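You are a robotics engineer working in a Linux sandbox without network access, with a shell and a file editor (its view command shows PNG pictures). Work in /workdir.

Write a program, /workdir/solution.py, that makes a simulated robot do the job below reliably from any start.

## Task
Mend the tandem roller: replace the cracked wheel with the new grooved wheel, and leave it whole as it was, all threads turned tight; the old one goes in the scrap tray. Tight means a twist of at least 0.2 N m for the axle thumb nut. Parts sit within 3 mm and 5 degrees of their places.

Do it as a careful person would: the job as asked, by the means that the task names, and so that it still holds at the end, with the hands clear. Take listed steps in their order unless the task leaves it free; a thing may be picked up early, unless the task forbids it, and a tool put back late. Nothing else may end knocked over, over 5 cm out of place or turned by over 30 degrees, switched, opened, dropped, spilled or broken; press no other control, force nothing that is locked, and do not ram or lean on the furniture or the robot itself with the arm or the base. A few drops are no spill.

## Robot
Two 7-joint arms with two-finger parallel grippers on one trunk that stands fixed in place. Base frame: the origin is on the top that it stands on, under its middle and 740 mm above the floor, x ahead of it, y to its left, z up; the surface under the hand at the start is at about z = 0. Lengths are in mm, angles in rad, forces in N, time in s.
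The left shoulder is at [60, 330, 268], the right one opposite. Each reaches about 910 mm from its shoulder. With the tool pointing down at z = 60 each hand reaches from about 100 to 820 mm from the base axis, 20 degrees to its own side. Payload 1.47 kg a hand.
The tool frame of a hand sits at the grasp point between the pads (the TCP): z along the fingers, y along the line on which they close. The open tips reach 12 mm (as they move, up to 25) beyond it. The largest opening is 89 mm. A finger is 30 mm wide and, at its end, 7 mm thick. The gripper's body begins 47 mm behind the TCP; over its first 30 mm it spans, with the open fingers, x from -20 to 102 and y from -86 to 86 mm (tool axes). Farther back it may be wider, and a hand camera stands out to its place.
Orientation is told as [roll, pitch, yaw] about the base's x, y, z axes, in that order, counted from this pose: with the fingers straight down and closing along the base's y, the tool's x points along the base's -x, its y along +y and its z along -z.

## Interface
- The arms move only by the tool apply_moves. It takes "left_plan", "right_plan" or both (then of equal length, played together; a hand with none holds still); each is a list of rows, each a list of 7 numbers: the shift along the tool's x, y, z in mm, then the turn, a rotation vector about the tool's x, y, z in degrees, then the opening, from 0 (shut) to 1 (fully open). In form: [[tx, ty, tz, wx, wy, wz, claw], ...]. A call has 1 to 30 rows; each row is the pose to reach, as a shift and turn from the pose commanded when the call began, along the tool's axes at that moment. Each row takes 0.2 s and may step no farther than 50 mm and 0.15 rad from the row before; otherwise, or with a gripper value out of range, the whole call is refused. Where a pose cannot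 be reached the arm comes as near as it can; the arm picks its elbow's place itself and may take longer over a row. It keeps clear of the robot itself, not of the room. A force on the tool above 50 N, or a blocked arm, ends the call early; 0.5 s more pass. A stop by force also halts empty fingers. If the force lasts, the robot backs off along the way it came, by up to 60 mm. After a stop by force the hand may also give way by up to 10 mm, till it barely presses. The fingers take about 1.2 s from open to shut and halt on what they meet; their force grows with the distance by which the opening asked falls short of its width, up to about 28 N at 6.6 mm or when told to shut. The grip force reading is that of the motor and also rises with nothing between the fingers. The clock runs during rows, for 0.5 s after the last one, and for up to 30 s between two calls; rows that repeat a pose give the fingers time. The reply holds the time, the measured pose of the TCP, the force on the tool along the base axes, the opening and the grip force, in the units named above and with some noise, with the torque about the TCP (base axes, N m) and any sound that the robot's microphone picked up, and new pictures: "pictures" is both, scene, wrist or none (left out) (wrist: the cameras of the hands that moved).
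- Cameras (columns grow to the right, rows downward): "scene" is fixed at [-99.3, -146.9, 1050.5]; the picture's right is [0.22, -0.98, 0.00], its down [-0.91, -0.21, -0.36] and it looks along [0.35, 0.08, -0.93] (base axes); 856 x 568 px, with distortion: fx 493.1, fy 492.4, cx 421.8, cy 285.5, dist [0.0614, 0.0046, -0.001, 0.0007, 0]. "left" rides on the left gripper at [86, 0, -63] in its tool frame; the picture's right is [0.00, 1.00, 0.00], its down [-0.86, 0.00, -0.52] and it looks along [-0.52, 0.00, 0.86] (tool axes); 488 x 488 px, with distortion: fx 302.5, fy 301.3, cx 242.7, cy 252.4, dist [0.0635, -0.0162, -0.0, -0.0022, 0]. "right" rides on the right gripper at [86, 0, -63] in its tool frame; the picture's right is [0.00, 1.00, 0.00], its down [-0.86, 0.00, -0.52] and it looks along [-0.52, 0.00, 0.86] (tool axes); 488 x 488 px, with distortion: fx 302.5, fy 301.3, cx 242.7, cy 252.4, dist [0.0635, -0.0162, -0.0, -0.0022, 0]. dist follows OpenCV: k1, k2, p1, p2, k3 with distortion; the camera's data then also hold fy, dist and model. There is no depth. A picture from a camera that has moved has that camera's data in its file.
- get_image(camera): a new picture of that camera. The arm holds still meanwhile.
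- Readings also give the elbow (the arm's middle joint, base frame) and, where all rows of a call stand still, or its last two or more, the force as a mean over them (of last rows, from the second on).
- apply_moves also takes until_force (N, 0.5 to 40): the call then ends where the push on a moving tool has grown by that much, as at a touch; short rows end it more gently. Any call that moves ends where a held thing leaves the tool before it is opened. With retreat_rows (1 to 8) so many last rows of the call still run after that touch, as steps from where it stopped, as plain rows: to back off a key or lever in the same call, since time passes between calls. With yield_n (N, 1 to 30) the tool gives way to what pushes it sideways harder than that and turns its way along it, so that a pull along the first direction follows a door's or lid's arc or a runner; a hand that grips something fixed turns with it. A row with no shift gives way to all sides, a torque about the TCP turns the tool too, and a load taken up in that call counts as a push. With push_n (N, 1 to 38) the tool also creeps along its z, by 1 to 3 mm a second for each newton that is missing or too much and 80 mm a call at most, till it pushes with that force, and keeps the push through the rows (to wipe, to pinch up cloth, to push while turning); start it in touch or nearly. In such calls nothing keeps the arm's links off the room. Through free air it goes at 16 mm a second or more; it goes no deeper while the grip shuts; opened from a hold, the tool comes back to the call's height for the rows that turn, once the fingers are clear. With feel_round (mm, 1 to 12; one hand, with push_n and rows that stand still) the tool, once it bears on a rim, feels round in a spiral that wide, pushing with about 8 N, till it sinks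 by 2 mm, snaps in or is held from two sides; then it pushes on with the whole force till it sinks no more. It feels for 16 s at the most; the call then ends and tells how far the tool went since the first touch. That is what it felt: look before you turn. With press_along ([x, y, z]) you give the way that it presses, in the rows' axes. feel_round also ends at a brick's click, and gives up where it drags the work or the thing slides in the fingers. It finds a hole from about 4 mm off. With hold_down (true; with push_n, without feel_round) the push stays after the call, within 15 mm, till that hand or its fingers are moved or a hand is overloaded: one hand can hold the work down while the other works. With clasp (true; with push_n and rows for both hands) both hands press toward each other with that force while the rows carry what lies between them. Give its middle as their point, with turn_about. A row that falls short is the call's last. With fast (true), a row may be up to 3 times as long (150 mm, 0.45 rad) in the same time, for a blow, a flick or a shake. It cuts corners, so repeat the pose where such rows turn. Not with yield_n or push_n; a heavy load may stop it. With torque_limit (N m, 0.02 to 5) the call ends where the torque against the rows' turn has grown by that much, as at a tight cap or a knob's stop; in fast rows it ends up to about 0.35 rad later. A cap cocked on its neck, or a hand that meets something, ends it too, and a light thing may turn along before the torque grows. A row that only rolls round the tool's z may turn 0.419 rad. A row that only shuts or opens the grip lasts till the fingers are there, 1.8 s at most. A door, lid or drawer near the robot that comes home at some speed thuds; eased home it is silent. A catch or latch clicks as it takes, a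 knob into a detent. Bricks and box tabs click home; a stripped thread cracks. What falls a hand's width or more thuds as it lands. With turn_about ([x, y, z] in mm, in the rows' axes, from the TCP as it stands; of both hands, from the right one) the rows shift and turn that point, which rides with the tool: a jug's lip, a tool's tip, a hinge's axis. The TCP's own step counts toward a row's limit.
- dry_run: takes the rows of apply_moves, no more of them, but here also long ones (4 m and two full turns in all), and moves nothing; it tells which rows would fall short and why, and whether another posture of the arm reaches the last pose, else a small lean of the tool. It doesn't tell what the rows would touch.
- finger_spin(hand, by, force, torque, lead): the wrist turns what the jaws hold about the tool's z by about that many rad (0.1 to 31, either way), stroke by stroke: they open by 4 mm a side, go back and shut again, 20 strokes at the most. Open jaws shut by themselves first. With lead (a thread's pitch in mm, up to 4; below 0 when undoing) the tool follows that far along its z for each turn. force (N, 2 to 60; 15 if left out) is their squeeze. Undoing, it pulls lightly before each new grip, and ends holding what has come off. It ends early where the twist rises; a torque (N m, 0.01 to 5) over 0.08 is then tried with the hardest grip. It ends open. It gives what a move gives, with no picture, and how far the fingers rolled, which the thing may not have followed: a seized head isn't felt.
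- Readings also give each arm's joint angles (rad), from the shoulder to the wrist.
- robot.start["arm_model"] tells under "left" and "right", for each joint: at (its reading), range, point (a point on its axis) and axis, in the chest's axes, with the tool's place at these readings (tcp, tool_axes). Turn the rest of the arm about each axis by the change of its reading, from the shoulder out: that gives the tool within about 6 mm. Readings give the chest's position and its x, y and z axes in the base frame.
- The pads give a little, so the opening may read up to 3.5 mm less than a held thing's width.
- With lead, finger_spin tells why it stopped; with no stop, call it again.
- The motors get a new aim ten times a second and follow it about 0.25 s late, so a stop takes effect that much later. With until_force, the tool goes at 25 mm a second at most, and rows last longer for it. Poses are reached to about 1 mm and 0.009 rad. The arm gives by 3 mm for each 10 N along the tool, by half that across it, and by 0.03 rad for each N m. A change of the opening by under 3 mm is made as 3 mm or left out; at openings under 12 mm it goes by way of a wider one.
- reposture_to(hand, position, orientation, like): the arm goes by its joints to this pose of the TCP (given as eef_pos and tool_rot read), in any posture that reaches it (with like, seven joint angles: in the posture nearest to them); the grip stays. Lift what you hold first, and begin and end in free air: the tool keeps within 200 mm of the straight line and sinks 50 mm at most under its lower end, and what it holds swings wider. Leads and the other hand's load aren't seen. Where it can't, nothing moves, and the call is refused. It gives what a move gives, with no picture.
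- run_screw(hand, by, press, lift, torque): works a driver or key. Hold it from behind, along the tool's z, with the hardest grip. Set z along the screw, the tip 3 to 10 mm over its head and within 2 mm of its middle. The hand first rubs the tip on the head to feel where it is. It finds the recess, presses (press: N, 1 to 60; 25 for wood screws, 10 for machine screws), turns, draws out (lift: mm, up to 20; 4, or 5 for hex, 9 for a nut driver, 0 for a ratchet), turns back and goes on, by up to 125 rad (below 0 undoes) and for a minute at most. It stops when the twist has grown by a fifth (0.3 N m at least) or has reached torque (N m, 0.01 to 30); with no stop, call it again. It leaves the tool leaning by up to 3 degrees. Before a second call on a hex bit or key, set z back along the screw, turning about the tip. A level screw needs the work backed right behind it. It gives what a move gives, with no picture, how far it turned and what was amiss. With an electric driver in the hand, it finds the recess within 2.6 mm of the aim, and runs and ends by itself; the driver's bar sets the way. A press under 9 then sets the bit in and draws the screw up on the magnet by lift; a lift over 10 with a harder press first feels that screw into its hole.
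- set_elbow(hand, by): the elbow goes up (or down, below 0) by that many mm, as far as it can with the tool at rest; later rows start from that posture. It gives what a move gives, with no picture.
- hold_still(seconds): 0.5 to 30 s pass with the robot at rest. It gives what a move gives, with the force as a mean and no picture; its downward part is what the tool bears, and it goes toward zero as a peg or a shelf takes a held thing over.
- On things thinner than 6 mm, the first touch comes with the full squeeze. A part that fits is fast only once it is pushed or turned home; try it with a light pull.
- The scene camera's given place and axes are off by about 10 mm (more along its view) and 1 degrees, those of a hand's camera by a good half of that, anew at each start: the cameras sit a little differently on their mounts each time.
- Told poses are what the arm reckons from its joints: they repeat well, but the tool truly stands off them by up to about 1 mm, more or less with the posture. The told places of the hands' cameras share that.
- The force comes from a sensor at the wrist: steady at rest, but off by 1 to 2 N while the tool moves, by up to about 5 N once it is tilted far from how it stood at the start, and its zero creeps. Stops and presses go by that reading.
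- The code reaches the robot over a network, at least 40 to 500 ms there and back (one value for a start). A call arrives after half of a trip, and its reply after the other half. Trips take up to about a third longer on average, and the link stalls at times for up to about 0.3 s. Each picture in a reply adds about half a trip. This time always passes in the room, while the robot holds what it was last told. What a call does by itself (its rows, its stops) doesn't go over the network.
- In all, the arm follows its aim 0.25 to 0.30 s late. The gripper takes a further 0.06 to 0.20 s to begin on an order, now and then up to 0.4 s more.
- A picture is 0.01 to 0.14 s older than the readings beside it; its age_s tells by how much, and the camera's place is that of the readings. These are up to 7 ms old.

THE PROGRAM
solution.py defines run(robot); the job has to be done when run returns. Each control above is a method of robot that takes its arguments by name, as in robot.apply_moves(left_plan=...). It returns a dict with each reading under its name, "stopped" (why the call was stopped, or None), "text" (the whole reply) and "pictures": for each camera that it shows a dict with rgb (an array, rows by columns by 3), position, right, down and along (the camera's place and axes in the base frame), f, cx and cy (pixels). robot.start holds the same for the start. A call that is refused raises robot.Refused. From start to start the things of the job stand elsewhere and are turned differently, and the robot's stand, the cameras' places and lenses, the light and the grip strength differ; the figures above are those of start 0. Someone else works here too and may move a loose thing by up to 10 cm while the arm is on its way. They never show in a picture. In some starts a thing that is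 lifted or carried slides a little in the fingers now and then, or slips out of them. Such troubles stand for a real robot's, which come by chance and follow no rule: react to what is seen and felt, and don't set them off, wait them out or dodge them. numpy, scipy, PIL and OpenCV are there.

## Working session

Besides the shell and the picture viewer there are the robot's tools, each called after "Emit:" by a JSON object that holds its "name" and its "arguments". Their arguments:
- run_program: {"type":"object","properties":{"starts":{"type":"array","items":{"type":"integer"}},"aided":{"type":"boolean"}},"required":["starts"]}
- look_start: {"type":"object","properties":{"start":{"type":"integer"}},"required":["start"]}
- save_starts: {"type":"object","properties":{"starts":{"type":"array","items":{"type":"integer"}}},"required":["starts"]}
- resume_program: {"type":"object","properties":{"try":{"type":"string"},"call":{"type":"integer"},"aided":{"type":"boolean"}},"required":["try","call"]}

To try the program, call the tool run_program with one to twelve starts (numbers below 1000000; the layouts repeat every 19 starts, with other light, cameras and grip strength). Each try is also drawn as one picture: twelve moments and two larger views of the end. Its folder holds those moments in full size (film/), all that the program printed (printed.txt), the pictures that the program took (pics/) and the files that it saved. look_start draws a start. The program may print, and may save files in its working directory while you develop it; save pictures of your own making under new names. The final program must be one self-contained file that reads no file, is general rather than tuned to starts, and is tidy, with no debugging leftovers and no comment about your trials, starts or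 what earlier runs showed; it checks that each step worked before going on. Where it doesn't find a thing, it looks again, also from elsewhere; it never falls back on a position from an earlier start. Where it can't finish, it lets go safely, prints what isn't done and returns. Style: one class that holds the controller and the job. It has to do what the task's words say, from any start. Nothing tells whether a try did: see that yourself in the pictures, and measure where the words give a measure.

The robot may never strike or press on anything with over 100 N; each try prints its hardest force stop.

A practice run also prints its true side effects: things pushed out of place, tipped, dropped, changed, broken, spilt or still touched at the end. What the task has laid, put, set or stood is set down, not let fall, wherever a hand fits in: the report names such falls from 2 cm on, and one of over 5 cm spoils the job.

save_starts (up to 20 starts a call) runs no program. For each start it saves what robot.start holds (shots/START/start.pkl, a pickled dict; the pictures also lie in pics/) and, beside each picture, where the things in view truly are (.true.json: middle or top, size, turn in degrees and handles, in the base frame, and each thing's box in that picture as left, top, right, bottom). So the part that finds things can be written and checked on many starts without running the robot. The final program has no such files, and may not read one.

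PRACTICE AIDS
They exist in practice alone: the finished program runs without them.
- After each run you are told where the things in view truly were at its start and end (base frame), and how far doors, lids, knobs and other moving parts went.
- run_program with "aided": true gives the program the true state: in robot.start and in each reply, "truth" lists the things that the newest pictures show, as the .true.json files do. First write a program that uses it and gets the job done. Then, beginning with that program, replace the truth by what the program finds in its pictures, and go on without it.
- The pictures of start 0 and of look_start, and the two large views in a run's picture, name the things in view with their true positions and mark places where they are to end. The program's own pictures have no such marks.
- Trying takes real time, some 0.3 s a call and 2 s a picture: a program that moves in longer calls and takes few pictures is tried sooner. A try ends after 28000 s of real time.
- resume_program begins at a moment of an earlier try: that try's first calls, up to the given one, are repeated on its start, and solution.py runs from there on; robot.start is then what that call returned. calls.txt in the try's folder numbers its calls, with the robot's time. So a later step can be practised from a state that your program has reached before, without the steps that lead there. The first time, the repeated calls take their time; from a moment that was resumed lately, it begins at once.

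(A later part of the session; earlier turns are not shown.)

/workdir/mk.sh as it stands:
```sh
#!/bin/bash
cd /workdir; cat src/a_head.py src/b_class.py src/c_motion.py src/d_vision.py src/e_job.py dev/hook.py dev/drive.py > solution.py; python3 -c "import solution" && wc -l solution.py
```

```bash
cd /workdir && cat src/e_job.py; cat dev/hook.py dev/drive.py
```

```text
    # ------------------------------------------------------------------ finding things

    def panorama(self):
        """Pictures all round from where the hand is."""
        views = []
        for roll in (140, 70, 0, -70, -140):
            self.roll(roll - self.roll_at(self.here()))
            views.append(self.look())
        return views

    def survey(self):
        """Find the roller, the leaflet, the tray and the new wheel, and choose the arm."""
        views = [self.view('scene', self.robot.start['pictures']['scene'])]
        for self.hand in HANDS:
            self.get_ready()
        bench = self.grid(pose(400, 0), 720, 6)
        for shift in ((0, 0), (-140, 110), (90, 150)):
            views.append(self.look('scene'))
            for self.hand, inward in zip(HANDS, (-1, 1)):
                self.travel(pose(shift[0], inward * shift[1]) @ self.home())
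                views += self.panorama()
                self.travel(self.home())
            found = [self.agreed([self.roller_sightings(view, bench) for view in views]),
                     self.agreed([self.sightings(view, TRAY, self.grid(pose(400, 0), 720, 12), 10)
                                  for view in views]),
                     self.agreed([self.sightings(view, NEW_WHEEL, bench, 6) for view in views])]
            if all(found):
                break
        else:
            raise RuntimeError('the roller, the tray or the new wheel is nowhere to be seen')
        self.overview = views
        self.roller, self.tray, wheel = (places[0] for places in found)
        self.leaflet = self.find_leaflet(views)
        self.add_part('new wheel', NEW_WHEEL, wheel, 'bench')

        def effort(hand):
            lean = sum(abs(self.least_lean(self.roller @ pose(x), hand)) for x in (-50, 50))
            return lean, self.polar(self.roller, hand)[0]
        self.main_hand, self.hand = sorted(HANDS, key=effort)
        self.use(self.main_hand)

    def measure_roller(self):
        """Look at the nuts from all round: that places the studs and the camera on its hand."""
        self.opening[self.hand] = 75
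        bearing = self.polar(self.roller)[1]
        views = []
        for roll, high, aside in ((140, 0, 0), (105, 1, 25), (70, 0, -15), (35, 1, -25), (0, 0, 0),
                                  (-35, 1, 25), (-70, 0, 15), (-105, 1, -25), (-140, 0, 0)):
            for z in (190, 150, 118) if high else (118,):
                goal = pose(*self.roller[:2, 3], z, bearing + roll) @ pose(-10, aside)
                if self.clearance(goal, 75) >= 14 and self.route(goal):
                    self.travel(goal)
                    views.append(self.look())
                    break
        for spread in (8, 1.5):
            self.calibrate(views, spread)
        self.roller = max((self.roller, self.roller @ pose(yaw=180)), key=lambda frame: sum(
            self.outline_match(view, COVER, frame @ pose(0, COVER_Y, COVER_Z), 3, 'bench')[0]
            for view in views))
        self.leaflet = self.find_leaflet(self.overview + views[1::2])

    def calibrate(self, views, spread):
        marks = []
        for view in views:
            roller, _ = self.refine(
                lambda poses: sum(self.outline_match(view, NUT, poses @ pose(x, 0, NUT_Z), margin)
                                  for x in (-STUD_X, STUD_X) for margin in (3, 9)),
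                self.roller, [spread, spread, 0, 0, 0, spread / 2])
            for x in (-STUD_X, STUD_X):
                nut, match = self.sharpen(view, NUT, roller @ pose(x, 0, NUT_Z), [1, 1, 0, 0, 0, 0])
                if match > 0.5:
                    marks.append((view, x, self.project(view, raised(nut, NUT.height)[:3, 3])))
        if len(marks) < 5:
            raise RuntimeError('the nuts of the roller cannot be made out')

        def misses(guess):
            roller = self.roller @ pose(*guess[6:8], NUT_Z + NUT.height, guess[8])
            pixels = [self.project(view, (roller @ pose(x))[:3, 3], motion(guess[:6])) - pixel
                      for view, x, pixel in marks]
            return np.append(np.ravel(pixels) / 0.5, guess[:6] / [5, 5, 10, 0.6, 0.6, 0.6])
        best = least_squares(misses, np.zeros(9), loss='soft_l1', f_scale=1.5)
        self.note('calibrate', len(marks), best.x, np.std(best.fun[:-6]) * 0.5)
        self.mount[self.hand] = motion(best.x[:6])
        self.roller = self.roller @ pose(*best.x[6:8], 0, best.x[8])

    def facing_out(self, frame, yaws):
        """The yaws, those first that turn the camera away from the nearest part of the robot."""
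        x, y = min((frame[:2, 3] - column for column in self.columns), key=norm)
        return sorted(yaws, key=lambda yaw: abs(wrap(yaw - np.degrees(np.arctan2(y, x)))))

    def hand_poses(self, frame, height, yaws=None, lean_too=False):
        """Hand poses this high over a place: upright where the arm allows, else leaning."""
        bearing = self.polar(frame)[1]
        least = self.least_lean(frame)
        groups = []
        if abs(least) < 3:
            any_yaw = bearing + np.arange(-135, 136, 15)
            groups.append(pose(*raised(frame, height)[:3, 3],
                               self.facing_out(frame, any_yaw if yaws is None else yaws)))
        if lean_too:
            side = 1 if self.polar(frame)[0] > np.mean(REACH) else -1
            for extra in (3, 7, 12, 18):
                upright = pose(*frame[:3, 3], self.facing_out(frame, [bearing] if yaws is None else yaws))
                groups.append([self.outward(place, least + side * extra) @ pose(z=height)
                               for place in upright])
        return groups

    def choose(self, groups, opening, but=None, back=60, least_room=1):
        """The roomiest pose of the first group that has one which the arm can get down to."""
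        for group in groups:
            rooms = self.clearance(group, opening, but)
            for index in np.argsort(-rooms, kind='stable'):
                goal = group[index]
                if rooms[index] >= least_room and self.route(
                        raised(goal, back), raised(goal, back / 2), goal):
                    return goal
        return None

    def recognise(self, view, shape, near, radius, others=()):
        """The pose of a thing that lies flat on the bench, or None."""
        step = 8 if len(shape.yaws) > 1 else 4
        for _, frame in self.sightings(view, shape, self.grid(near, radius, step), step):
            if all(apart(frame, other) > 20 for other in (*others, self.roller @ pose(y=COVER_Y))):
                turn = 3 if len(shape.yaws) > 1 else 0
                frames = [frame, frame @ pose(yaw=180)] if shape is COVER else [frame]
                fits = [self.sharpen(view, shape, start, [4, 4, 0, 0, 0, turn], 'bench')
                        for start in frames]
                frame, match = max(fits, key=lambda fit: self.rim_match(view, shape.top, fit[0])[0])
                self.note('recognise', shape.colour, frame, match)
                if match > 0.55:
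                    return frame
        return None

    def views_round(self, near, height):
        """Pictures of a place from three sides, as far as the arm allows."""
        self.opening[self.hand] = FULL_OPENING
        radius, bearing = self.polar(near)
        spot = pose(*self.shoulder[self.hand], 0, bearing) @ pose(np.clip(radius, 230, 660))
        way = 1 if self.roll_at(self.here()) > 0 else -1
        views = []
        for rolls in ((115, 75), (0, 30, -30), (-115, -75)):
            places = [pose(*spot[:2, 3], height + up, bearing + way * roll) @ pose(back)
                      for up, back in ((0, 0), (0, -45), (130, 0)) for roll in rolls]
            goal = self.choose([[place] for place in places], FULL_OPENING, back=0, least_room=14)
            if goal is not None:
                self.travel(goal)
                views.append(self.look())
        return views

    def likes_of(self, part):
        """Where the other parts of the same shape are."""
        return [other.pose for other in self.parts if other.shape is part.shape and other is not part]

    def spot(self, views, part, near, radius):
        """The pose of a part that shows in these pictures, whichever way up, or None."""
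        shape = part.shape
        step = 7 if shape.width > 40 else 4
        middles = (self.grid(near, radius, step)[:, None] @ pose(z=np.arange(5, 58, step)))
        middles = middles.reshape(-1, 4, 4)
        for other in self.likes_of(part):
            middles = middles[norm(middles[:, :3, 3] - raised(other, shape.height / 2)[:3, 3], axis=1)
                              > 0.5 * shape.width + 2]
        patch = circle(0.3 * shape.width, 6)[0] * [1, 0.6, 0]
        tint = sum(self.sample(view, shape.colour, middles, patch).mean(1) for view in views)
        middles = middles[tint > max(0.45 * len(views), 0.9)]
        if len(views) < 2 or not len(middles):
            return None
        match, frame = self.fit_any_way_up(views, shape, self.random.permutation(middles)[:4000])
        self.note('spot', shape.colour, frame, match, len(middles))
        return frame if match > 0.55 else None

    def locate(self, part):
        """Look for a lost part from ever higher up, then from close by; note how it lies."""
        near, frame = part.pose, None
        for height in (135, 250, 420):
            frame = self.spot(self.views_round(near, height), part, near, 1.2 * height)
            if frame is not None and (height > 135 or apart(frame, near) > 55):
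                frame = self.spot(self.views_round(frame, 135), part, frame, 45)
            if frame is not None:
                break
        else:
            raise RuntimeError('it is nowhere to be seen')
        shape = part.shape
        if shape is not NUT and tilt_of(frame) > 90:
            frame = frame @ pose(z=shape.height) @ pitched(180)
        x, y, z = (inv(self.tray) @ frame @ pose(z=shape.height / 2))[:3, 3]
        askew = abs(wrap(yaw_of(frame) - yaw_of(part.seat))) if shape is COVER else 0
        part.pose, part.place = frame, 'astray'
        if shape is OLD_WHEEL and abs(x) < 55 and abs(y) < 40 and z < 31:
            part.place = 'tray'
        elif apart(frame, part.seat) < 3.5 and max(tilt_of(frame), 3 * askew) < 15:
            part.pose = raised(part.seat, max(frame[2, 3] - part.seat[2, 3], 0))
            part.place = 'roller'
        elif tilt_of(frame) < 9 and frame[2, 3] < 2.5:
            part.pose = pose(*frame[:2, 3], 0, yaw_of(frame))
        self.note('located', part.place, part.pose)

    def find_cracked_wheel(self):
        """Which of the two wheels is the browned one."""
        yaws = yaw_of(self.roller) + np.array([-90, 90, -45, 45, 135, -135])
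        for yaw in self.facing_out(self.roller, yaws):
            goal = self.choose([[pose(*self.roller[:2, 3], 112, yaw)]], 60, back=0)
            if goal is not None:
                self.travel(goal)
                view = self.look()
                tops = self.roller @ pose([-STUD_X, STUD_X], 0, WHEEL_Z + OLD_WHEEL.height)
                brown, white = (self.sample(view, colour, tops, circle(19)[0]).mean(1)
                                for colour in ('brown', 'white'))
                self.note('wheels', brown, white)
                worn = brown - white
                if abs(worn[0] - worn[1]) > 0.6:
                    return np.argmax(worn)
        raise RuntimeError('it is not clear which wheel is cracked')

    # ------------------------------------------------------------------ taking and laying

    def grasp_yaws(self, shape, frame, on_roller):
        """The hand's yaws for a part: across the cover, and along the roller for what is in it."""
        if shape is COVER:
            return yaw_of(frame) + np.array([0, 180])
        if on_roller and shape is not NUT:
            return yaw_of(self.roller) + np.array([-90, 90])
        return None

    def hand_for(self, frame, wanted):
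        if abs(self.least_lean(frame, wanted)) <= 15:
            return wanted
        return min(HANDS, key=lambda hand: abs(self.least_lean(frame, hand)))

    def square_grasp(self, part):
        """The hand's pose for taking a part that lies level, or None; sets the opening."""
        shape, on_roller = part.shape, part.place == 'roller'
        groups = self.hand_poses(part.pose, shape.grasp,
                                 self.grasp_yaws(shape, part.pose, on_roller), not on_roller)
        for spare in (13,) if on_roller else (28, 12):
            self.opening[self.hand] = shape.width + spare
            goal = self.choose(groups, shape.width + spare, part, least_room=1 if on_roller else 4)
            if goal is not None:
                return goal
        return None

    def odd_grasp(self, part):
        """The hand's pose for a part that lies tilted or hemmed in, or None; sets the opening."""
        shape, axis = part.shape, part.pose[:3, 2]
        band = placed(part.pose, np.outer(shape.band, [0, 0, 1]))
        body = placed(part.pose, shape.body)
        heading = np.degrees(np.arctan2(axis[1], axis[0]))
        yaws = heading + np.arange(0, 360, 15)
        if shape is COVER:
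            yaws = yaw_of(part.pose) + np.array([0, 180])
        options = []
        for tip in {0, min(20, tilt_of(part.pose)), min(40, tilt_of(part.pose))}:
            for yaw in yaws:
                toward = yaw if axis[2] < -0.98 else heading
                turned = pose(*band.mean(0), toward) @ pitched(-tip) @ pose(yaw=yaw - toward)
                up = axis @ turned[:3, :3]
                left_over = abs(levelling(up) - np.clip(levelling(up), *PITCH_RANGE))
                cost = np.degrees(np.arcsin(min(abs(up[1]), 1))) + 0.3 * left_over + 0.1 * tip
                width = np.ptp(body @ turned[:3, 1])
                for spare, margin, penalty in ((14, 4, 0), (7, 1.5, 8)):
                    shifts = np.array([3, -3, 9, -9] + [25, -25, 45, -45] * (shape is COVER))
                    goals = turned @ pose(shifts, 0, tip_depth(width) - 5)
                    points = placed(goals, np.vstack([self.hull(width), self.hull(width + spare)]))
                    rise = np.maximum(self.depth_in(points, margin, part), -points[..., 2]).max(1)
                    for shift, goal, by in zip(shifts, goals, np.maximum(rise + 1.5, 0)):
                        goal = raised(goal, by)
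                        held = placed(inv(goal), band)[:, 2].max() + tip_depth(width)
                        if held > 2.5 and width + spare < FULL_OPENING:
                            options.append((cost + penalty + 0.3 * abs(shift - 3) + 0.5 * by,
                                            goal, width + spare))
        failed = []
        for _, goal, opening in sorted(options, key=lambda option: option[0]):
            if not any(np.allclose(goal[:3, :3], other[:3, :3]) for other in failed):
                self.opening[self.hand] = opening
                if self.route(raised(goal, 60), raised(goal, 30), goal):
< truncated lines 276-459 >
...'tray', spare=8)
        self.check_scrapped(wheel)

    def check_scrapped(self, wheel):
        view = self.view_tray()
        found = self.sightings(view, OLD_WHEEL, self.grid(self.tray, 50, 4, TRAY_FLOOR), 4, None)
        self.note('scrapped', found[:1])
        if not found or found[0][0] < 0.4:
            wheel.place = 'lost'
            raise RuntimeError('it does not lie in the tray')
        wheel.pose = found[0][1]

    # ------------------------------------------------------------------ threads

    def roll_range(self, nut):
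        """How far the hand can roll either way where it is."""
        start, now = self.here(), self.roll_at(self.here())
        ends = []
        for way in (-1, 1):
            turns = way * np.arange(0, WRIST_LIMIT - way * now + 1, 10.0)
            poses = start @ pose(yaw=turns)
            blocked = self.overlap(poses, NUT.width + 13, 14, nut) > 0
            short = self.first_short(poses)
            count = min(np.argmax(blocked) if blocked.any() else len(turns),
                        len(turns) if short is None else short - 1)
            ends.append(now + turns[max(count - 1, 0)])
        if ends[1] - ends[0] < 50:
            raise RuntimeError('the hand has no room to turn')
        return ends

    def regrip(self, nut, roll):
        """Open, roll back and take the nut again, squarely on its axis."""
        if self.opening[self.hand] == 0:
            self.jaws(NUT.width + 11)
        self.roll(roll - self.roll_at(self.here()))
        self.settle(pose(*raised(nut.pose, NUT.grasp)[:3, 3], yaw_of(self.here())))
        self.close_on(nut)

    def stroke(self, nut, to_roll, **options):
        """Turn the nut, following its thread; tell whether the turn was stopped."""
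        before = self.roll_at(self.here())
        stopped = self.roll(to_roll - before, LEAD * (to_roll - before) / 360, **options)
        climb = LEAD * (self.roll_at(self.here()) - before) / 360
        nut.pose[2, 3] = np.clip(nut.pose[2, 3] + climb, NUT_Z, THREAD_START)
        nut.turns += abs(climb) / LEAD
        return stopped

    def undo(self, nut):
        """Turn a nut until a light pull lifts it; it ends in the fingers."""
        low, high = self.roll_range(nut)
        nut.turns = 0
        while nut.turns < 12:
            self.regrip(nut, low)
            if self.stroke(nut, high):
                raise RuntimeError('the hand met something while it turned the nut')
            start = self.here()
            if nut.pose[2, 3] > THREAD_START - 0.3 and not self.feel(raised(start, 6), 4, step=1):
                nut.pose = raised(nut.pose, self.here()[2, 3] - start[2, 3])
                return
        raise RuntimeError('the nut does not come off')

    def tighten(self, nut):
        """Run a nut down from the start of its thread, and turn it tight."""
        low, high = self.roll_range(nut)
        nut.turns = 0
        if self.roll_at(self.here()) < low + 30:
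            self.regrip(nut, high)
        while not self.stroke(nut, low, torque_limit=0.15,
                              step=23.5 if nut.pose[2, 3] > NUT_Z + 1.2 else 11):
            if nut.turns > THREAD_START - NUT_Z + 3:
                raise RuntimeError('the nut does not get tight')
            self.regrip(nut, high)
        self.note('ran down', nut.turns)
        if nut.turns < THREAD_START - NUT_Z - 1.5:
            raise RuntimeError('the nut jams on its thread')
        self.jaws(NUT.width + 11)
        slack = self.reading('ft_torque')[2]
        self.regrip(nut, min(high, max(self.roll_at(self.here()), low + 130)))
        twist = 0
        for count in range(26):
            self.roll(-5)
            twist = max(twist, self.reading('ft_torque')[2] - slack)
            if twist > 1.45 * TIGHT or (count > 14 and twist > 1.2 * TIGHT):
                break
        self.note('twist', twist, count)
        if twist < 1.1 * TIGHT:
            raise RuntimeError('the nut is not tight enough')
        nut.pose[2, 3] = NUT_Z

    # ------------------------------------------------------------------ putting on the studs

    def see_grip(self):
        """Check that the part lies in the fingers as it was taken; if it slid, set it down."""
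        part, expected = self.load, self.here() @ self.grip
        view = self.look()
        seen, _ = self.sharpen(view, part.shape, expected, [2.5, 0.7, 0, 0, 0, 0])
        shift = (inv(self.here()) @ seen)[0, 3] - self.grip[0, 3]
        match = self.rim_match(view, part.shape.top, seen)[0]
        self.note('grip', shift, match, _)
        if abs(shift) > 2.4 + part.doubts or match < 0.33 - 0.05 * part.doubts:
            part.doubts += 1
            self.sure = False
            raise RuntimeError('it slid in the fingers')
        self.grip[0, 3] += shift / 2

    def mount_part(self, part):
        """Put the part in the hand over its stud or studs, down to its seat."""
        seat = part.seat if part.shape is not NUT else pose(*part.seat[:2, 3], THREAD_START)
        yaws = self.grasp_yaws(part.shape, seat, True)
        if part.shape is COVER:
            yaws = [yaw_of(seat) - yaw_of(self.grip)]
        over = STUD_TOP + 10 - seat[2, 3]
        part.place = 'roller'
        goal = self.choose(self.hand_poses(seat, part.shape.grasp, yaws), part.shape.width + 12,
                           part, back=over)
        part.place = 'hand'
        if goal is None:
            raise RuntimeError('the hand cannot get to its seat')
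        self.travel(raised(goal, over))
        self.see_grip()
        goal = goal @ pose(*-self.grip[:3, 3] - [0, 0, part.shape.grasp])
        self.settle(raised(goal, over - 5))
        for _ in range(3):
            self.feel(raised(self.here(), goal[2, 3] - 5 - self.here()[2, 3]), 6, step=2.5)
            gap = self.here()[2, 3] - goal[2, 3]
            self.note('gap', gap)
            if gap < 2.5:
                break
            self.play([self.here()] * 10, push_n=8, feel_round=4)
        else:
            self.follow(self.line(raised(goal, over)))
            self.sure = False
            raise RuntimeError('it does not go down to its seat')
        part.pose = seat.copy()
        if part.shape is NUT:
            part.place, self.load = 'roller', None
            self.tighten(part)
        self.let_go(part, 'roller')

    # ------------------------------------------------------------------ the job

    def back_off(self):
        """After a mishap, free the hand and lift it clear."""
        if self.load is None and self.opening[self.hand] == 0:
            self.jaws(min(self.reading('width') + 12, FULL_OPENING))
        if self.here()[2, 3] < 90:
            self.feel(raised(self.here(), 90 - self.here()[2, 3]), 15, step=4)

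    def lies_free(self, part):
        return (part.place == 'astray' and part.pose[2, 3] == 0 and not self.least_lean(part.pose)
                and self.depth_in(placed(part.pose, part.shape.body), 40, part).max() <= 0)

    def step_with(self, part, deliver):
        """Do the next thing that brings a part on; tell whether it has arrived."""
        hand = self.main_hand
        if deliver == self.scrap and abs(self.least_lean(self.tray, hand)) > 30:
            hand = self.hand_for(self.tray, hand)
        if part.place == 'lost':
            self.locate(part)
            if deliver == self.park and self.lies_free(part):
                part.place = 'bench'
        elif part.place == 'tray' or (part.place == 'bench' and deliver == self.park):
            return True
        elif self.load is None:
            self.use(hand if part.place == 'roller' else self.hand_for(part.pose, hand))
            self.take(part)
        elif self.hand == hand and self.held_squarely():
            deliver(part)
            return True
        else:
            self.park(part, hand)
        return False

    def transfer(self, part, deliver):
        """Bring a part from wherever it is to where it belongs, trying again after mishaps."""
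        troubles = []
        for _ in range(45):
            try:
                if self.step_with(part, deliver):
                    return
            except RuntimeError as trouble:
                self.note('TROUBLE', part.name, str(trouble))
                troubles.append(str(trouble))
                if troubles.count(str(trouble)) > 5:
                    break
                with suppress(RuntimeError):
                    self.back_off()
        raise RuntimeError(f'the {part.name}: {troubles[-1] if troubles else "it does not lie level"}')

    def add_part(self, name, shape, frame, place='roller'):
        self.parts.append(SimpleNamespace(name=name, shape=shape, pose=frame.copy(), place=place,
                                          seat=frame, doubts=0))
        return self.parts[-1]

    def mend(self):
        self.survey()
        self.measure_roller()
        new_wheel = self.parts[0]
        cover = self.add_part('cover', COVER, self.roller @ pose(0, COVER_Y, COVER_Z))
        nuts, spacers, wheels = (
            [self.add_part(name, shape, self.roller @ pose(x, 0, z)) for x in (-STUD_X, STUD_X)]
            for name, shape, z in (('thumb nut', NUT, NUT_Z), ('spacer', SPACER, SPACER_Z),
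                                   ('fitted wheel', NEW_WHEEL, WHEEL_Z)))
        for part in nuts + [cover]:
            self.transfer(part, self.park)
        stud = self.find_cracked_wheel()
        spacer, old_wheel = spacers[stud], wheels[stud]
        old_wheel.shape, new_wheel.seat = OLD_WHEEL, old_wheel.seat
        self.transfer(spacer, self.park)
        self.transfer(old_wheel, self.scrap)
        for part in [new_wheel, spacer, cover] + nuts:
            self.transfer(part, self.mount_part)
        self.travel(raised(self.here(), 60))

    def note(self, *things):
        pass


# ---- development harness
import pickle as _pickle, time as _time, traceback as _tb
class Tap:
    def __init__(s, robot):
        s._r=robot; s.start=robot.start; s.Refused=robot.Refused; s.n=0; s.f=open('log.txt','w'); s.meta=[]; s.ctl=None; s.truth={}; s.clock=0; s.lasttruth=robot.start.get('truth')
    def log(s,*a):
        print(s.n,round(s.clock,1),*a,file=s.f,flush=True)
    def where(s):
        import sys
        f=sys._getframe(2); out=[]
        while f:
            if f.f_code.co_name not in ('command','play','call','<genexpr>','<listcomp>','run','<lambda>','wrapped') and f.f_globals is globals(): out.append(f.f_code.co_name)
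            f=f.f_back
        return '<'.join(out[:4])
    def __getattr__(s,name):
        def call(**kw):
            w=s.where()
            try: rep=getattr(s._r,name)(**kw)
            except s._r.Refused as e:
                s.log('REFUSED',name,w,str(e)[:300]); raise
            s.n+=1; h=s.ctl.hand if s.ctl else 'left'
            if 'clock' in rep: s.clock=rep['clock']
            if rep.get('truth'): s.lasttruth=rep['truth']
            extra=[l[:330] for l in rep['text'].split('\n') if not l.startswith(('left_','right_','chest','clock','left joints','right joints'))]
            if name=='get_image':
                c=kw['camera']; p=rep['pictures'][c]
                s.meta.append(dict(n=s.n,camera=c,where=w,position=np.array(p['position']),hand=s.ctl.here(),truth=rep.get('truth'),opening=s.ctl.opening[h],load=s.ctl.load.name if s.ctl.load else None,mount={k:v.copy() for k,v in s.ctl.mount.items()}))
                s.log('pic',c,w)
            elif name=='dry_run': s.log('dry',w,*[e[:200] for e in extra if 'short' in e])
            else:
                s.ctl.state=rep; fr=s.ctl.here(); y,l=yaw_and_lean(fr)
                s.log(name[:6],w,h[0],rep[h+'_eef_pos'],'yaw %.1f lean %.1f'%(y,norm(l)),'F',rep[h+'_force'],'Tz',rep[h+'_ft_torque'][2],'w',rep[h+'_width'],'g',rep[h+'_grasp_force'],'q',np.round(rep[h+'_joint angles'],1).tolist(),*extra)
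            return rep
        return call
    def done(s):
        _pickle.dump(s.meta,open('meta.pkl','wb')); s.f.close()
def _fmt(x):
    if isinstance(x,np.ndarray):
        if x.shape==(4,4): return '<%.1f %.1f %.1f y%.1f l%.1f>'%(*x[:3,3],yaw_of(x),norm(yaw_and_lean(x)[1]))
        return str(np.round(x,2).tolist())
    if isinstance(x,(float,np.floating)): return '%.2f'%x
    if isinstance(x,(list,tuple)): return '['+', '.join(_fmt(y) for y in x)+']'
    if isinstance(x,SimpleNamespace): return getattr(x,'name','?')
    return str(x)
DROPS = {'brass':3,'dark':2,'orange':3,'brown':2,'white':2}
class Dev(RollerMender):
    def note(s,*a):
        s.robot.log('##',*[_fmt(x) for x in a])
        if a[0]=='TROUBLE':
            s.robot.troubles.append(f'{s.robot.n}:{a[1][:6]}:{a[2][:34]}')
        if a[0]=='twist': s.robot.troubles.append('tw%.2f'%a[1])
        if a[0] in('recognise','on roller','grip','hold','spot') and s.robot.start.get('truth'):
            p=a[2][:2,3] if a[0]=='spot' else s.here()[:2,3]; T=[t for t in s.robot.lasttruth if 'centre' in t and t['name'] not in('leaflet','tandem roller carriage') and norm(np.array(t['centre'][:2])-p)<45]
            s.robot.log('   truth',*[f"{t['name'][:7]}{t['centre']}y{t['yaw']}t{t['tilt']}" for t in T])
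    def look(s,camera=None):
        v=RollerMender.look(s,camera)
        if s.load: s.robot.meta[-1]['grip']=s.grip.copy()
        return v
    def spot(s,views,part,near,radius):
        s.robot.meta[-1]['spot']=dict(n=len(views),shape=part.shape.colour,near=near.copy(),radius=radius,others=s.likes_of(part),roller=s.roller,tray=s.tray)
        out=RollerMender.spot(s,views,part,near,radius); s.robot.meta[-1]['spot']['out']=out; return out
    def step_with(s,part,deliver):
        if not hasattr(part,'drops'): part.drops=DROPS.get(part.shape.colour,0); s.rng=getattr(s,'rng',np.random.default_rng(int(abs(s.tray[0,3])*1000)))
        if s.load is not None and s.hand==s.main_hand and s.held_squarely() and part.drops>0:
            part.drops-=1; r=s.rng; here=s.here()
            at=s.roller@pose(r.uniform(-70,70),r.choice([-22,8,38])+r.uniform(-14,14),60+part.shape.grasp)
            for turn in (0,30,-30,60,-60):
                goal=pose(*at[:3,3],yaw_of(here)+turn)@pitched(r.uniform(-10,10))
                if s.route(goal): break
            else: return False
            s.travel(goal); s.robot.log('## DROP',part.name,_fmt(inv(s.roller)@goal)); part.pose=s.here()@s.grip; s.load=None; part.place='lost'
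            s.jaws(min(part.shape.width+30,88)); s.command('hold_still',seconds=1.0); s.robot.troubles.append('D'); return False
        return RollerMender.step_with(s,part,deliver)
    def transfer(s,part,deliver):
        for k in range(4):
            try: return RollerMender.transfer(s,part,deliver)
            except RuntimeError as e:
                if not DROPS or 'lie level' not in str(e): raise
def run(robot):
    t=Tap(robot); t.troubles=[]; m=Dev(t); t.ctl=m
    try: m.mend(); print('DONE',end=' ')
    except Exception as e: t.log(_tb.format_exc()); print('FAIL',repr(e)[:200],end=' ')
    print(*t.troubles[:30]); t.done()
```

```bash
cd /workdir && sed -n 270,465p src/e_job.py
```

```text
                                            goal, width + spare))
        failed = []
        for _, goal, opening in sorted(options, key=lambda option: option[0]):
            if not any(np.allclose(goal[:3, :3], other[:3, :3]) for other in failed):
                self.opening[self.hand] = opening
                if self.route(raised(goal, 60), raised(goal, 30), goal):
                    self.note('odd', goal, opening, _)
                    return goal
                failed.append(goal)
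        return None

    def approach(self, part):
        """Hover over a part and see just where it is; give the hand's pose for the grasp."""
        shape = part.shape
        for _ in range(4):
            level = part.place == 'roller' or part.pose[2, 3] == 0
            goal = self.square_grasp(part) if level else None
            if goal is None and part.place != 'roller':
                part.place, goal = 'astray', self.odd_grasp(part)
            if goal is None:
                raise RuntimeError('the hand cannot get at it')
            self.travel(raised(goal, 60))
            if part.place == 'astray':
                return goal
            view, expected = self.look(), part.pose
            if part.place == 'roller':
                turn = 0.5 if shape is COVER else 0
                seen, match = self.sharpen(view, shape, expected, [1, 1, 0, 0, 0, turn])
                self.note('on roller', shape.colour, seen, match)
                if match < 0.4 or apart(seen, expected) > 4:
                    return goal
            else:
                seen = self.recognise(view, shape, expected, 130, self.likes_of(part))
                if seen is None:
                    break
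            turn = wrap(yaw_of(seen) - yaw_of(expected)) if shape is COVER else 0
            part.pose = pose(*seen[:2, 3], expected[2, 3], yaw_of(expected) + turn)
            if apart(part.pose, expected) < 15 and abs(turn) < 8:
                return part.pose @ inv(expected) @ goal
        part.place = 'lost'
        raise RuntimeError('it is not where it was')

    def close_on(self, part):
        self.jaws(0)
        self.grip_width = self.reading('width')
        least, most = (8, 80) if part.place == 'astray' else part.shape.width + np.array([-4.5, 4.5])
        if not least < self.grip_width < most:
            part.place = 'lost'
            raise RuntimeError('the fingers did not close on it')

    def take(self, part):
        """Pick a part up from where it is; a nut on its stud is undone first."""
        goal = self.approach(part)
        self.settle(raised(goal, 50 if part.place == 'astray' else part.shape.height + 8))
        if self.feel(goal, 6, step=4):
            part.place = 'lost'
            raise RuntimeError('the fingers met something on the way down')
        self.settle(goal)
        if part.shape is NUT and part.place == 'roller':
            self.undo(part)
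        else:
            self.close_on(part)
        self.load, self.grip = part, inv(self.here()) @ part.pose
        if part.shape is not COVER:
            self.grip[:3, :3] = pitched(-levelling(self.grip[:3, 2]))[:3, :3]
        self.grip[1, 3] = 0
        rise = max(STUD_TOP + 8 - part.pose[2, 3], 5) if part.place == 'roller' else 20
        self.sure = part.place != 'astray' or part.pose[2, 3] == 0
        part.place = 'hand'
        self.note('hold', part)
        start = self.here()
        if self.feel(raised(start, rise), 9, step=3):
            self.feel(start, 5)
            self.let_go(part, 'lost')
            raise RuntimeError('it does not lift freely')

    def let_go(self, part, place, spare=12):
        part.place, self.load = place, None
        self.jaws(min(max(self.grip_width, part.shape.width) + spare, FULL_OPENING))
        self.follow(self.line(raised(self.here(), 45)))

    def held_squarely(self):
        offset = self.grip[:3, 3] + [0, 0, self.load.shape.grasp]
        return self.sure and tilt_of(self.grip) < 2.5 and norm(offset) < 3

    def bench_places(self, part, hands):
        """Free places on the bench that these hands reach, those nearest to the roller first."""
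        step, half = 5, 100
        x, y = (np.mgrid[-half:half + 1, -half:half + 1] * step + self.roller[:2, 3, None, None])
        cells = pose(x.ravel(), y.ravel())
        bare = np.max([self.sample(view, 'bench', cells, np.zeros((1, 3))) for view in self.overview], 0)
        bare = cv2.medianBlur(np.uint8(bare.reshape(x.shape) > 0.5), 3)
        room = step * cv2.distanceTransform(np.pad(bare, 1), cv2.DIST_L2, 5)[1:-1, 1:-1]
        places = self.grid(self.roller, 400, 20)
        if part.shape is COVER:
            places = np.concatenate([places @ pose(yaw=yaw_of(self.roller) + turn) for turn in (0, 90)])
        spots = placed(places, np.outer((-60, 0, 60) if part.shape is COVER else (0,), (1, 0, 0)))
        index = np.rint((spots[..., :2] - self.roller[:2, 3]) / step).astype(int) + half
        good = room[index[..., 0], index[..., 1]].min(1) > 55
        for hand in hands:
            radius = norm(places[:, :2, 3] - self.shoulder[hand], axis=1)
            good &= (radius > REACH[0] + 50) & (radius < REACH[1] - 50)
        for column in self.columns:
            good &= norm(spots[..., :2] - column, axis=-1).min(1) > 215
        for taken in self.taken:
            good &= apart(places, taken) > 100
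        for other in self.parts:
            if other is not part and other.place == 'bench':
                good &= norm(spots[..., :2] - other.pose[:2, 3], axis=-1).min(1) > 75
        places = places[good]
        return places[np.argsort(apart(places, self.roller) + 0.3 * apart(places, self.here()))]

    def lay(self, part, goal, place, spare=12):
        """Lower the part in the hand until it rests, and let go."""
        self.travel(raised(goal, 45))
        self.feel(raised(goal, 12), 4, step=4)
        rests = self.feel(raised(goal, -10), 4) and self.here()[2, 3] < goal[2, 3] + 11
        if self.sure and not rests:
            self.sure = False
            self.taken.append(goal)
            raise RuntimeError('it does not come to rest where it should')
        rest = self.here() @ self.grip
        part.pose = pose(*rest[:2, 3], TRAY_FLOOR if place == 'tray' else 0, yaw_of(rest))
        self.let_go(part, place if self.sure else 'lost', spare)

    def park(self, part, for_hand=None):
        """Set the part in the hand down on a free place on the bench, as level as may be."""
        opening = min(part.shape.width + 22, FULL_OPENING)
        level = pitched(np.clip(levelling(self.grip[:3, 2]), *PITCH_RANGE))
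        level = pose(*-(level @ self.grip)[:2, 3]) @ level
        level = raised(level, -placed(level, self.hull(self.grip_width))[:, 2].min())
        yaws = np.arange(0, 360, 180 if part.shape is COVER else 30)
        tried = []
        for place in self.bench_places(part, {self.hand, for_hand or self.hand}):
            if len(tried) > 40 or any(apart(place, other) < 35 for other in tried):
                continue
            goals = [goal for goal in place @ pose(yaw=yaws) @ level
                     if abs(self.roll_at(goal)) < 120 and self.wrist_is_free(goal)]
            if goals:
                goals = [goal for goal, depth in zip(goals, self.overlap(goals, opening, 25))
                         if depth <= 0]
            if goals:
                goals.sort(key=lambda goal: abs(self.roll_at(goal) - self.roll_at(self.here())))
                goal = self.choose([goals[:3]], opening, back=45)
                if goal is not None:
                    return self.lay(part, goal, 'bench')
                tried.append(place)
        raise RuntimeError('there is no free place on the bench')

    def wrist_is_free(self, goal):
        wrist = goal @ pose(z=HAND_LENGTH)
        return (self.polar(wrist)[0] < REACH[1]
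                and min(norm(wrist[:2, 3] - column) for column in self.columns) > 210)

    def view_tray(self):
        """Hover over the tray and see where it stands now."""
        for _ in range(4):
            goal = self.choose(self.hand_poses(self.tray, 128, lean_too=True)
                               + self.hand_poses(self.tray, 105), self.opening[self.hand], back=0)
            if goal is None:
                raise RuntimeError('the hand cannot get over the tray')
            self.travel(goal)
            view = self.look()
            seen = self.recognise(view, TRAY, self.tray, 130)
            if seen is not None and apart(seen, self.tray) < 25:
                self.tray = seen
                return view
            for height in (200, 380):
                for view in self.views_round(self.tray, height) if seen is None else ():
                    seen = self.recognise(view, TRAY, self.tray, height) if seen is None else seen
            if seen is None:
                raise RuntimeError('the tray is nowhere to be seen')
            self.tray = seen
        raise RuntimeError('the tray is not found at rest')

    def scrap(self, wheel):
        """Lay the wheel in the hand into the tray and see that it lies there."""
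        self.view_tray()
        yaws = yaw_of(self.tray) + np.array([90, -90, 0, 180])
        inward = pose(*self.shoulder[self.hand])
        places = sorted(self.tray @ pose([0, -12, 12], 0, TRAY_FLOOR), key=lambda place: (
            round(abs(self.least_lean(place))), apart(place, self.tray), apart(place, inward)))
        groups = [[goal @ pose(*-self.grip[:2, 3]) for goal in group] for place in places[:2]
                  for group in self.hand_poses(place, -self.grip[2, 3], yaws, lean_too=True)]
        groups = [[raised(goal, TRAY_FLOOR - placed(goal, self.hull(48))[:, 2].min()) for goal in group]
                  for group in groups]
        goal = self.choose(groups, wheel.shape.width + 8, back=45, least_room=4)
        if goal is None:
            raise RuntimeError('the hand cannot get into the tray')
        self.lay(wheel, goal, 'tray', spare=8)
        self.check_scrapped(wheel)

    def check_scrapped(self, wheel):
        view = self.view_tray()
        found = self.sightings(view, OLD_WHEEL, self.grid(self.tray, 50, 4, TRAY_FLOOR), 4, None)
        self.note('scrapped', found[:1])
```

```bash
cd /workdir && ./mk.sh && python3 dev/lint.py; cat dev/lg.sh; ls runs | tail -20
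```

```text
1427 solution.py
unused methods []
unused globals []
#!/bin/bash
# lg.sh RUN FROM TO
awk -v a=$2 -v b=$3 '$1+0>=a && $1+0<=b' /workdir/runs/$1/log.txt | sed -e 's/<transfer.* \([lr] \[\)/ \1/; s/<fetch//; s/first_short<//; s/hand would fall short: row/SHORT/' | cut -c1-${4:-210}
014_start0
014_start10
014_start12
014_start14
014_start2
014_start5
014_start8
014_start9
015_start0
015_start10
015_start5
015_start9
016_start12
016_start13
016_start14
016_start16
016_start18
016_start5
016_start7
016_start8
```

Emit:
{"name": "run_program", "arguments": {"starts": [1,0,6,5], "aided": true}}

```text
start 1: the program ran to its end; ended at 174 s after 137 calls; force stops 0; side effects: none; picture: runs/017_start1/film.png
truly, at the start (base frame, mm): grooved wheel middle [679.0, 167.0, 7.0], turned 22.0 degrees; grooved wheel middle [511.0, 65.0, 13.0], turned 180.0 degrees; carriage cover middle [550.0, 57.0, 34.0], turned 180.0 degrees; axle thumb nut middle [589.0, 65.0, 45.0], turned 180.0 degrees; axle thumb nut middle [511.0, 65.0, 45.0], turned 180.0 degrees; cracked wheel middle [589.0, 65.0, 13.0], turned 180.0 degrees; scrap tray top [250.0, 80.0, 4.0], turned 180.0 degrees; scrap tray middle [250.0, 80.0, 15.0], turned 180.0 degrees; tandem roller carriage middle [550.0, 57.0, 24.0], turned 180.0 degrees; leaflet middle [667.0, -162.0, 133.0], turned -175.0 degrees
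truly, at the end (base frame, mm): 
FAIL RuntimeError('the thumb nut: the hand cannot get at it') D 137:thumb :the hand cannot get at it 137:thumb :the hand cannot get at it 137:thumb :the hand cannot get at it 137:thumb :the hand cannot get at it 137:thumb :the hand cannot get at it 137:thumb :the hand cannot get at it

start 0: the program ran to its end; ended at 677 s after 474 calls; force stops 1, the hardest at 50 N; side effects: tr wheel1 is still touched; picture: runs/017_start0/film.png
truly, at the start (base frame, mm): grooved wheel middle [317.0, 239.0, 7.0], turned 117.0 degrees; grooved wheel middle [135.0, 61.0, 13.0], turned -90.0 degrees; carriage cover middle [143.0, 100.0, 34.0], turned -90.0 degrees; axle thumb nut middle [135.0, 139.0, 45.0], turned -90.0 degrees; axle thumb nut middle [135.0, 61.0, 45.0], turned -90.0 degrees; cracked wheel middle [135.0, 139.0, 13.0], turned -90.0 degrees; scrap tray top [120.0, -200.0, 4.0], turned -90.0 degrees; leaflet middle [494.0, 183.0, 133.0], turned -85.0 degrees; scrap tray middle [120.0, -200.0, 15.0], turned -90.0 degrees
truly, at the end (base frame, mm): grooved wheel middle [317.0, 239.0, 7.0], turned 117.0 degrees; spacer collar middle [135.0, 139.0, 25.0], turned -87.0 degrees; grooved wheel middle [135.0, 61.0, 13.0], turned -88.0 degrees; spacer collar middle [135.0, 61.0, 25.0], turned -88.0 degrees; carriage cover middle [76.0, 79.0, 4.0], turned -95.0 degrees; axle thumb nut middle [255.0, 136.0, 8.0], turned -163.0 degrees; axle thumb nut middle [234.0, 60.0, 8.0], turned 97.0 degrees; cracked wheel middle [135.0, 139.0, 13.0], turned -87.0 degrees; scrap tray top [120.0, -200.0, 4.0], turned -90.0 degrees; tandem roller carriage middle [143.0, 100.0, 24.0], turned -90.0 degrees; scrap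 tray middle [120.0, -200.0, 15.0], turned -90.0 degrees; leaflet middle [494.0, 183.0, 133.0], turned -85.0 degrees
FAIL RuntimeError('the cover: the fingers met something on the way down') D D D D 360:cover:the fingers met something on the w 383:cover:the fingers met something on the w 405:cover:the fingers met something on the w 429:cover:the fingers met something on the w 451:cover:the fingers met something on the w 474:cover:the fingers met something on the w

start 6: the program ran to its end; ended at 1115 s after 750 calls; force stops 0; side effects: tr cover is still touched; picture: runs/017_start6/film.png
truly, at the start (base frame, mm): grooved wheel middle [339.0, 81.0, 7.0], turned -165.0 degrees; grooved wheel middle [589.0, -65.0, 13.0], turned 0.0 degrees; spacer collar middle [589.0, -65.0, 25.0], turned 0.0 degrees; carriage cover middle [550.0, -57.0, 34.0], turned 0.0 degrees; axle thumb nut middle [511.0, -65.0, 45.0], turned 0.0 degrees; axle thumb nut middle [589.0, -65.0, 45.0], turned 0.0 degrees; cracked wheel middle [511.0, -65.0, 13.0], turned 0.0 degrees; scrap tray top [850.0, -80.0, 4.0], turned 0.0 degrees; tandem roller carriage middle [550.0, -57.0, 24.0], turned 0.0 degrees; leaflet middle [661.0, 203.0, 133.0], turned -10.0 degrees
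truly, at the end (base frame, mm): 
FAIL RuntimeError('the cover: the hand cannot get to its seat') D D D 279:cover:it left the fingers D D D D D D D D 748:cover:the hand cannot get to its seat 749:cover:the hand cannot get to its seat 750:cover:the hand cannot get to its seat 750:cover:the hand cannot get to its seat 750:cover:the hand cannot get to its seat 750:cover:the hand cannot get to its seat

start 5: the program ran to its end; ended at 444 s after 276 calls; force stops 0; side effects: none; picture: runs/017_start5/film.png
truly, at the start (base frame, mm): grooved wheel middle [296.0, 436.0, 7.0], turned 127.0 degrees; grooved wheel middle [185.0, 211.0, 13.0], turned -90.0 degrees; carriage cover middle [193.0, 250.0, 34.0], turned -90.0 degrees; axle thumb nut middle [185.0, 289.0, 45.0], turned -90.0 degrees; axle thumb nut middle [185.0, 211.0, 45.0], turned -90.0 degrees; cracked wheel middle [185.0, 289.0, 13.0], turned -90.0 degrees; scrap tray top [170.0, -50.0, 4.0], turned -90.0 degrees; leaflet middle [523.0, 240.0, 133.0], turned -97.0 degrees; short offcut middle [805.0, 4.0, 422.0], turned 88.0 degrees; scrap tray middle [170.0, -50.0, 15.0], turned -90.0 degrees; short offcut middle [870.0, 16.0, 422.0], turned 89.0 degrees; tandem roller carriage middle [193.0, 250.0, 24.0], turned -90.0 degrees
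truly, at the end (base frame, mm): grooved wheel middle [296.0, 436.0, 7.0], turned 127.0 degrees; grooved wheel middle [185.0, 211.0, 13.0], turned -90.0 degrees; carriage cover middle [193.0, 250.0, 34.0], turned -90.0 degrees; axle thumb nut middle [230.0, 215.0, 8.0], turned -176.0 degrees; axle thumb nut middle [185.0, 211.0, 45.0], turned -90.0 degrees; cracked wheel middle [186.0, 289.0, 13.0], turned -90.0 degrees; scrap tray top [170.0, -50.0, 4.0], turned -90.0 degrees; tandem roller carriage middle [193.0, 250.0, 24.0], turned -90.0 degrees; scrap tray middle [170.0, -50.0, 15.0], turned -90.0 degrees; leaflet middle [523.0, 240.0, 133.0], turned -97.0 degrees
FAIL RuntimeError('the thumb nut: the hand cannot get at it') D D 276:thumb :the hand cannot get at it 276:thumb :the hand cannot get at it 276:thumb :the hand cannot get at it 276:thumb :the hand cannot get at it 276:thumb :the hand cannot get at it 276:thumb :the hand cannot get at it
```

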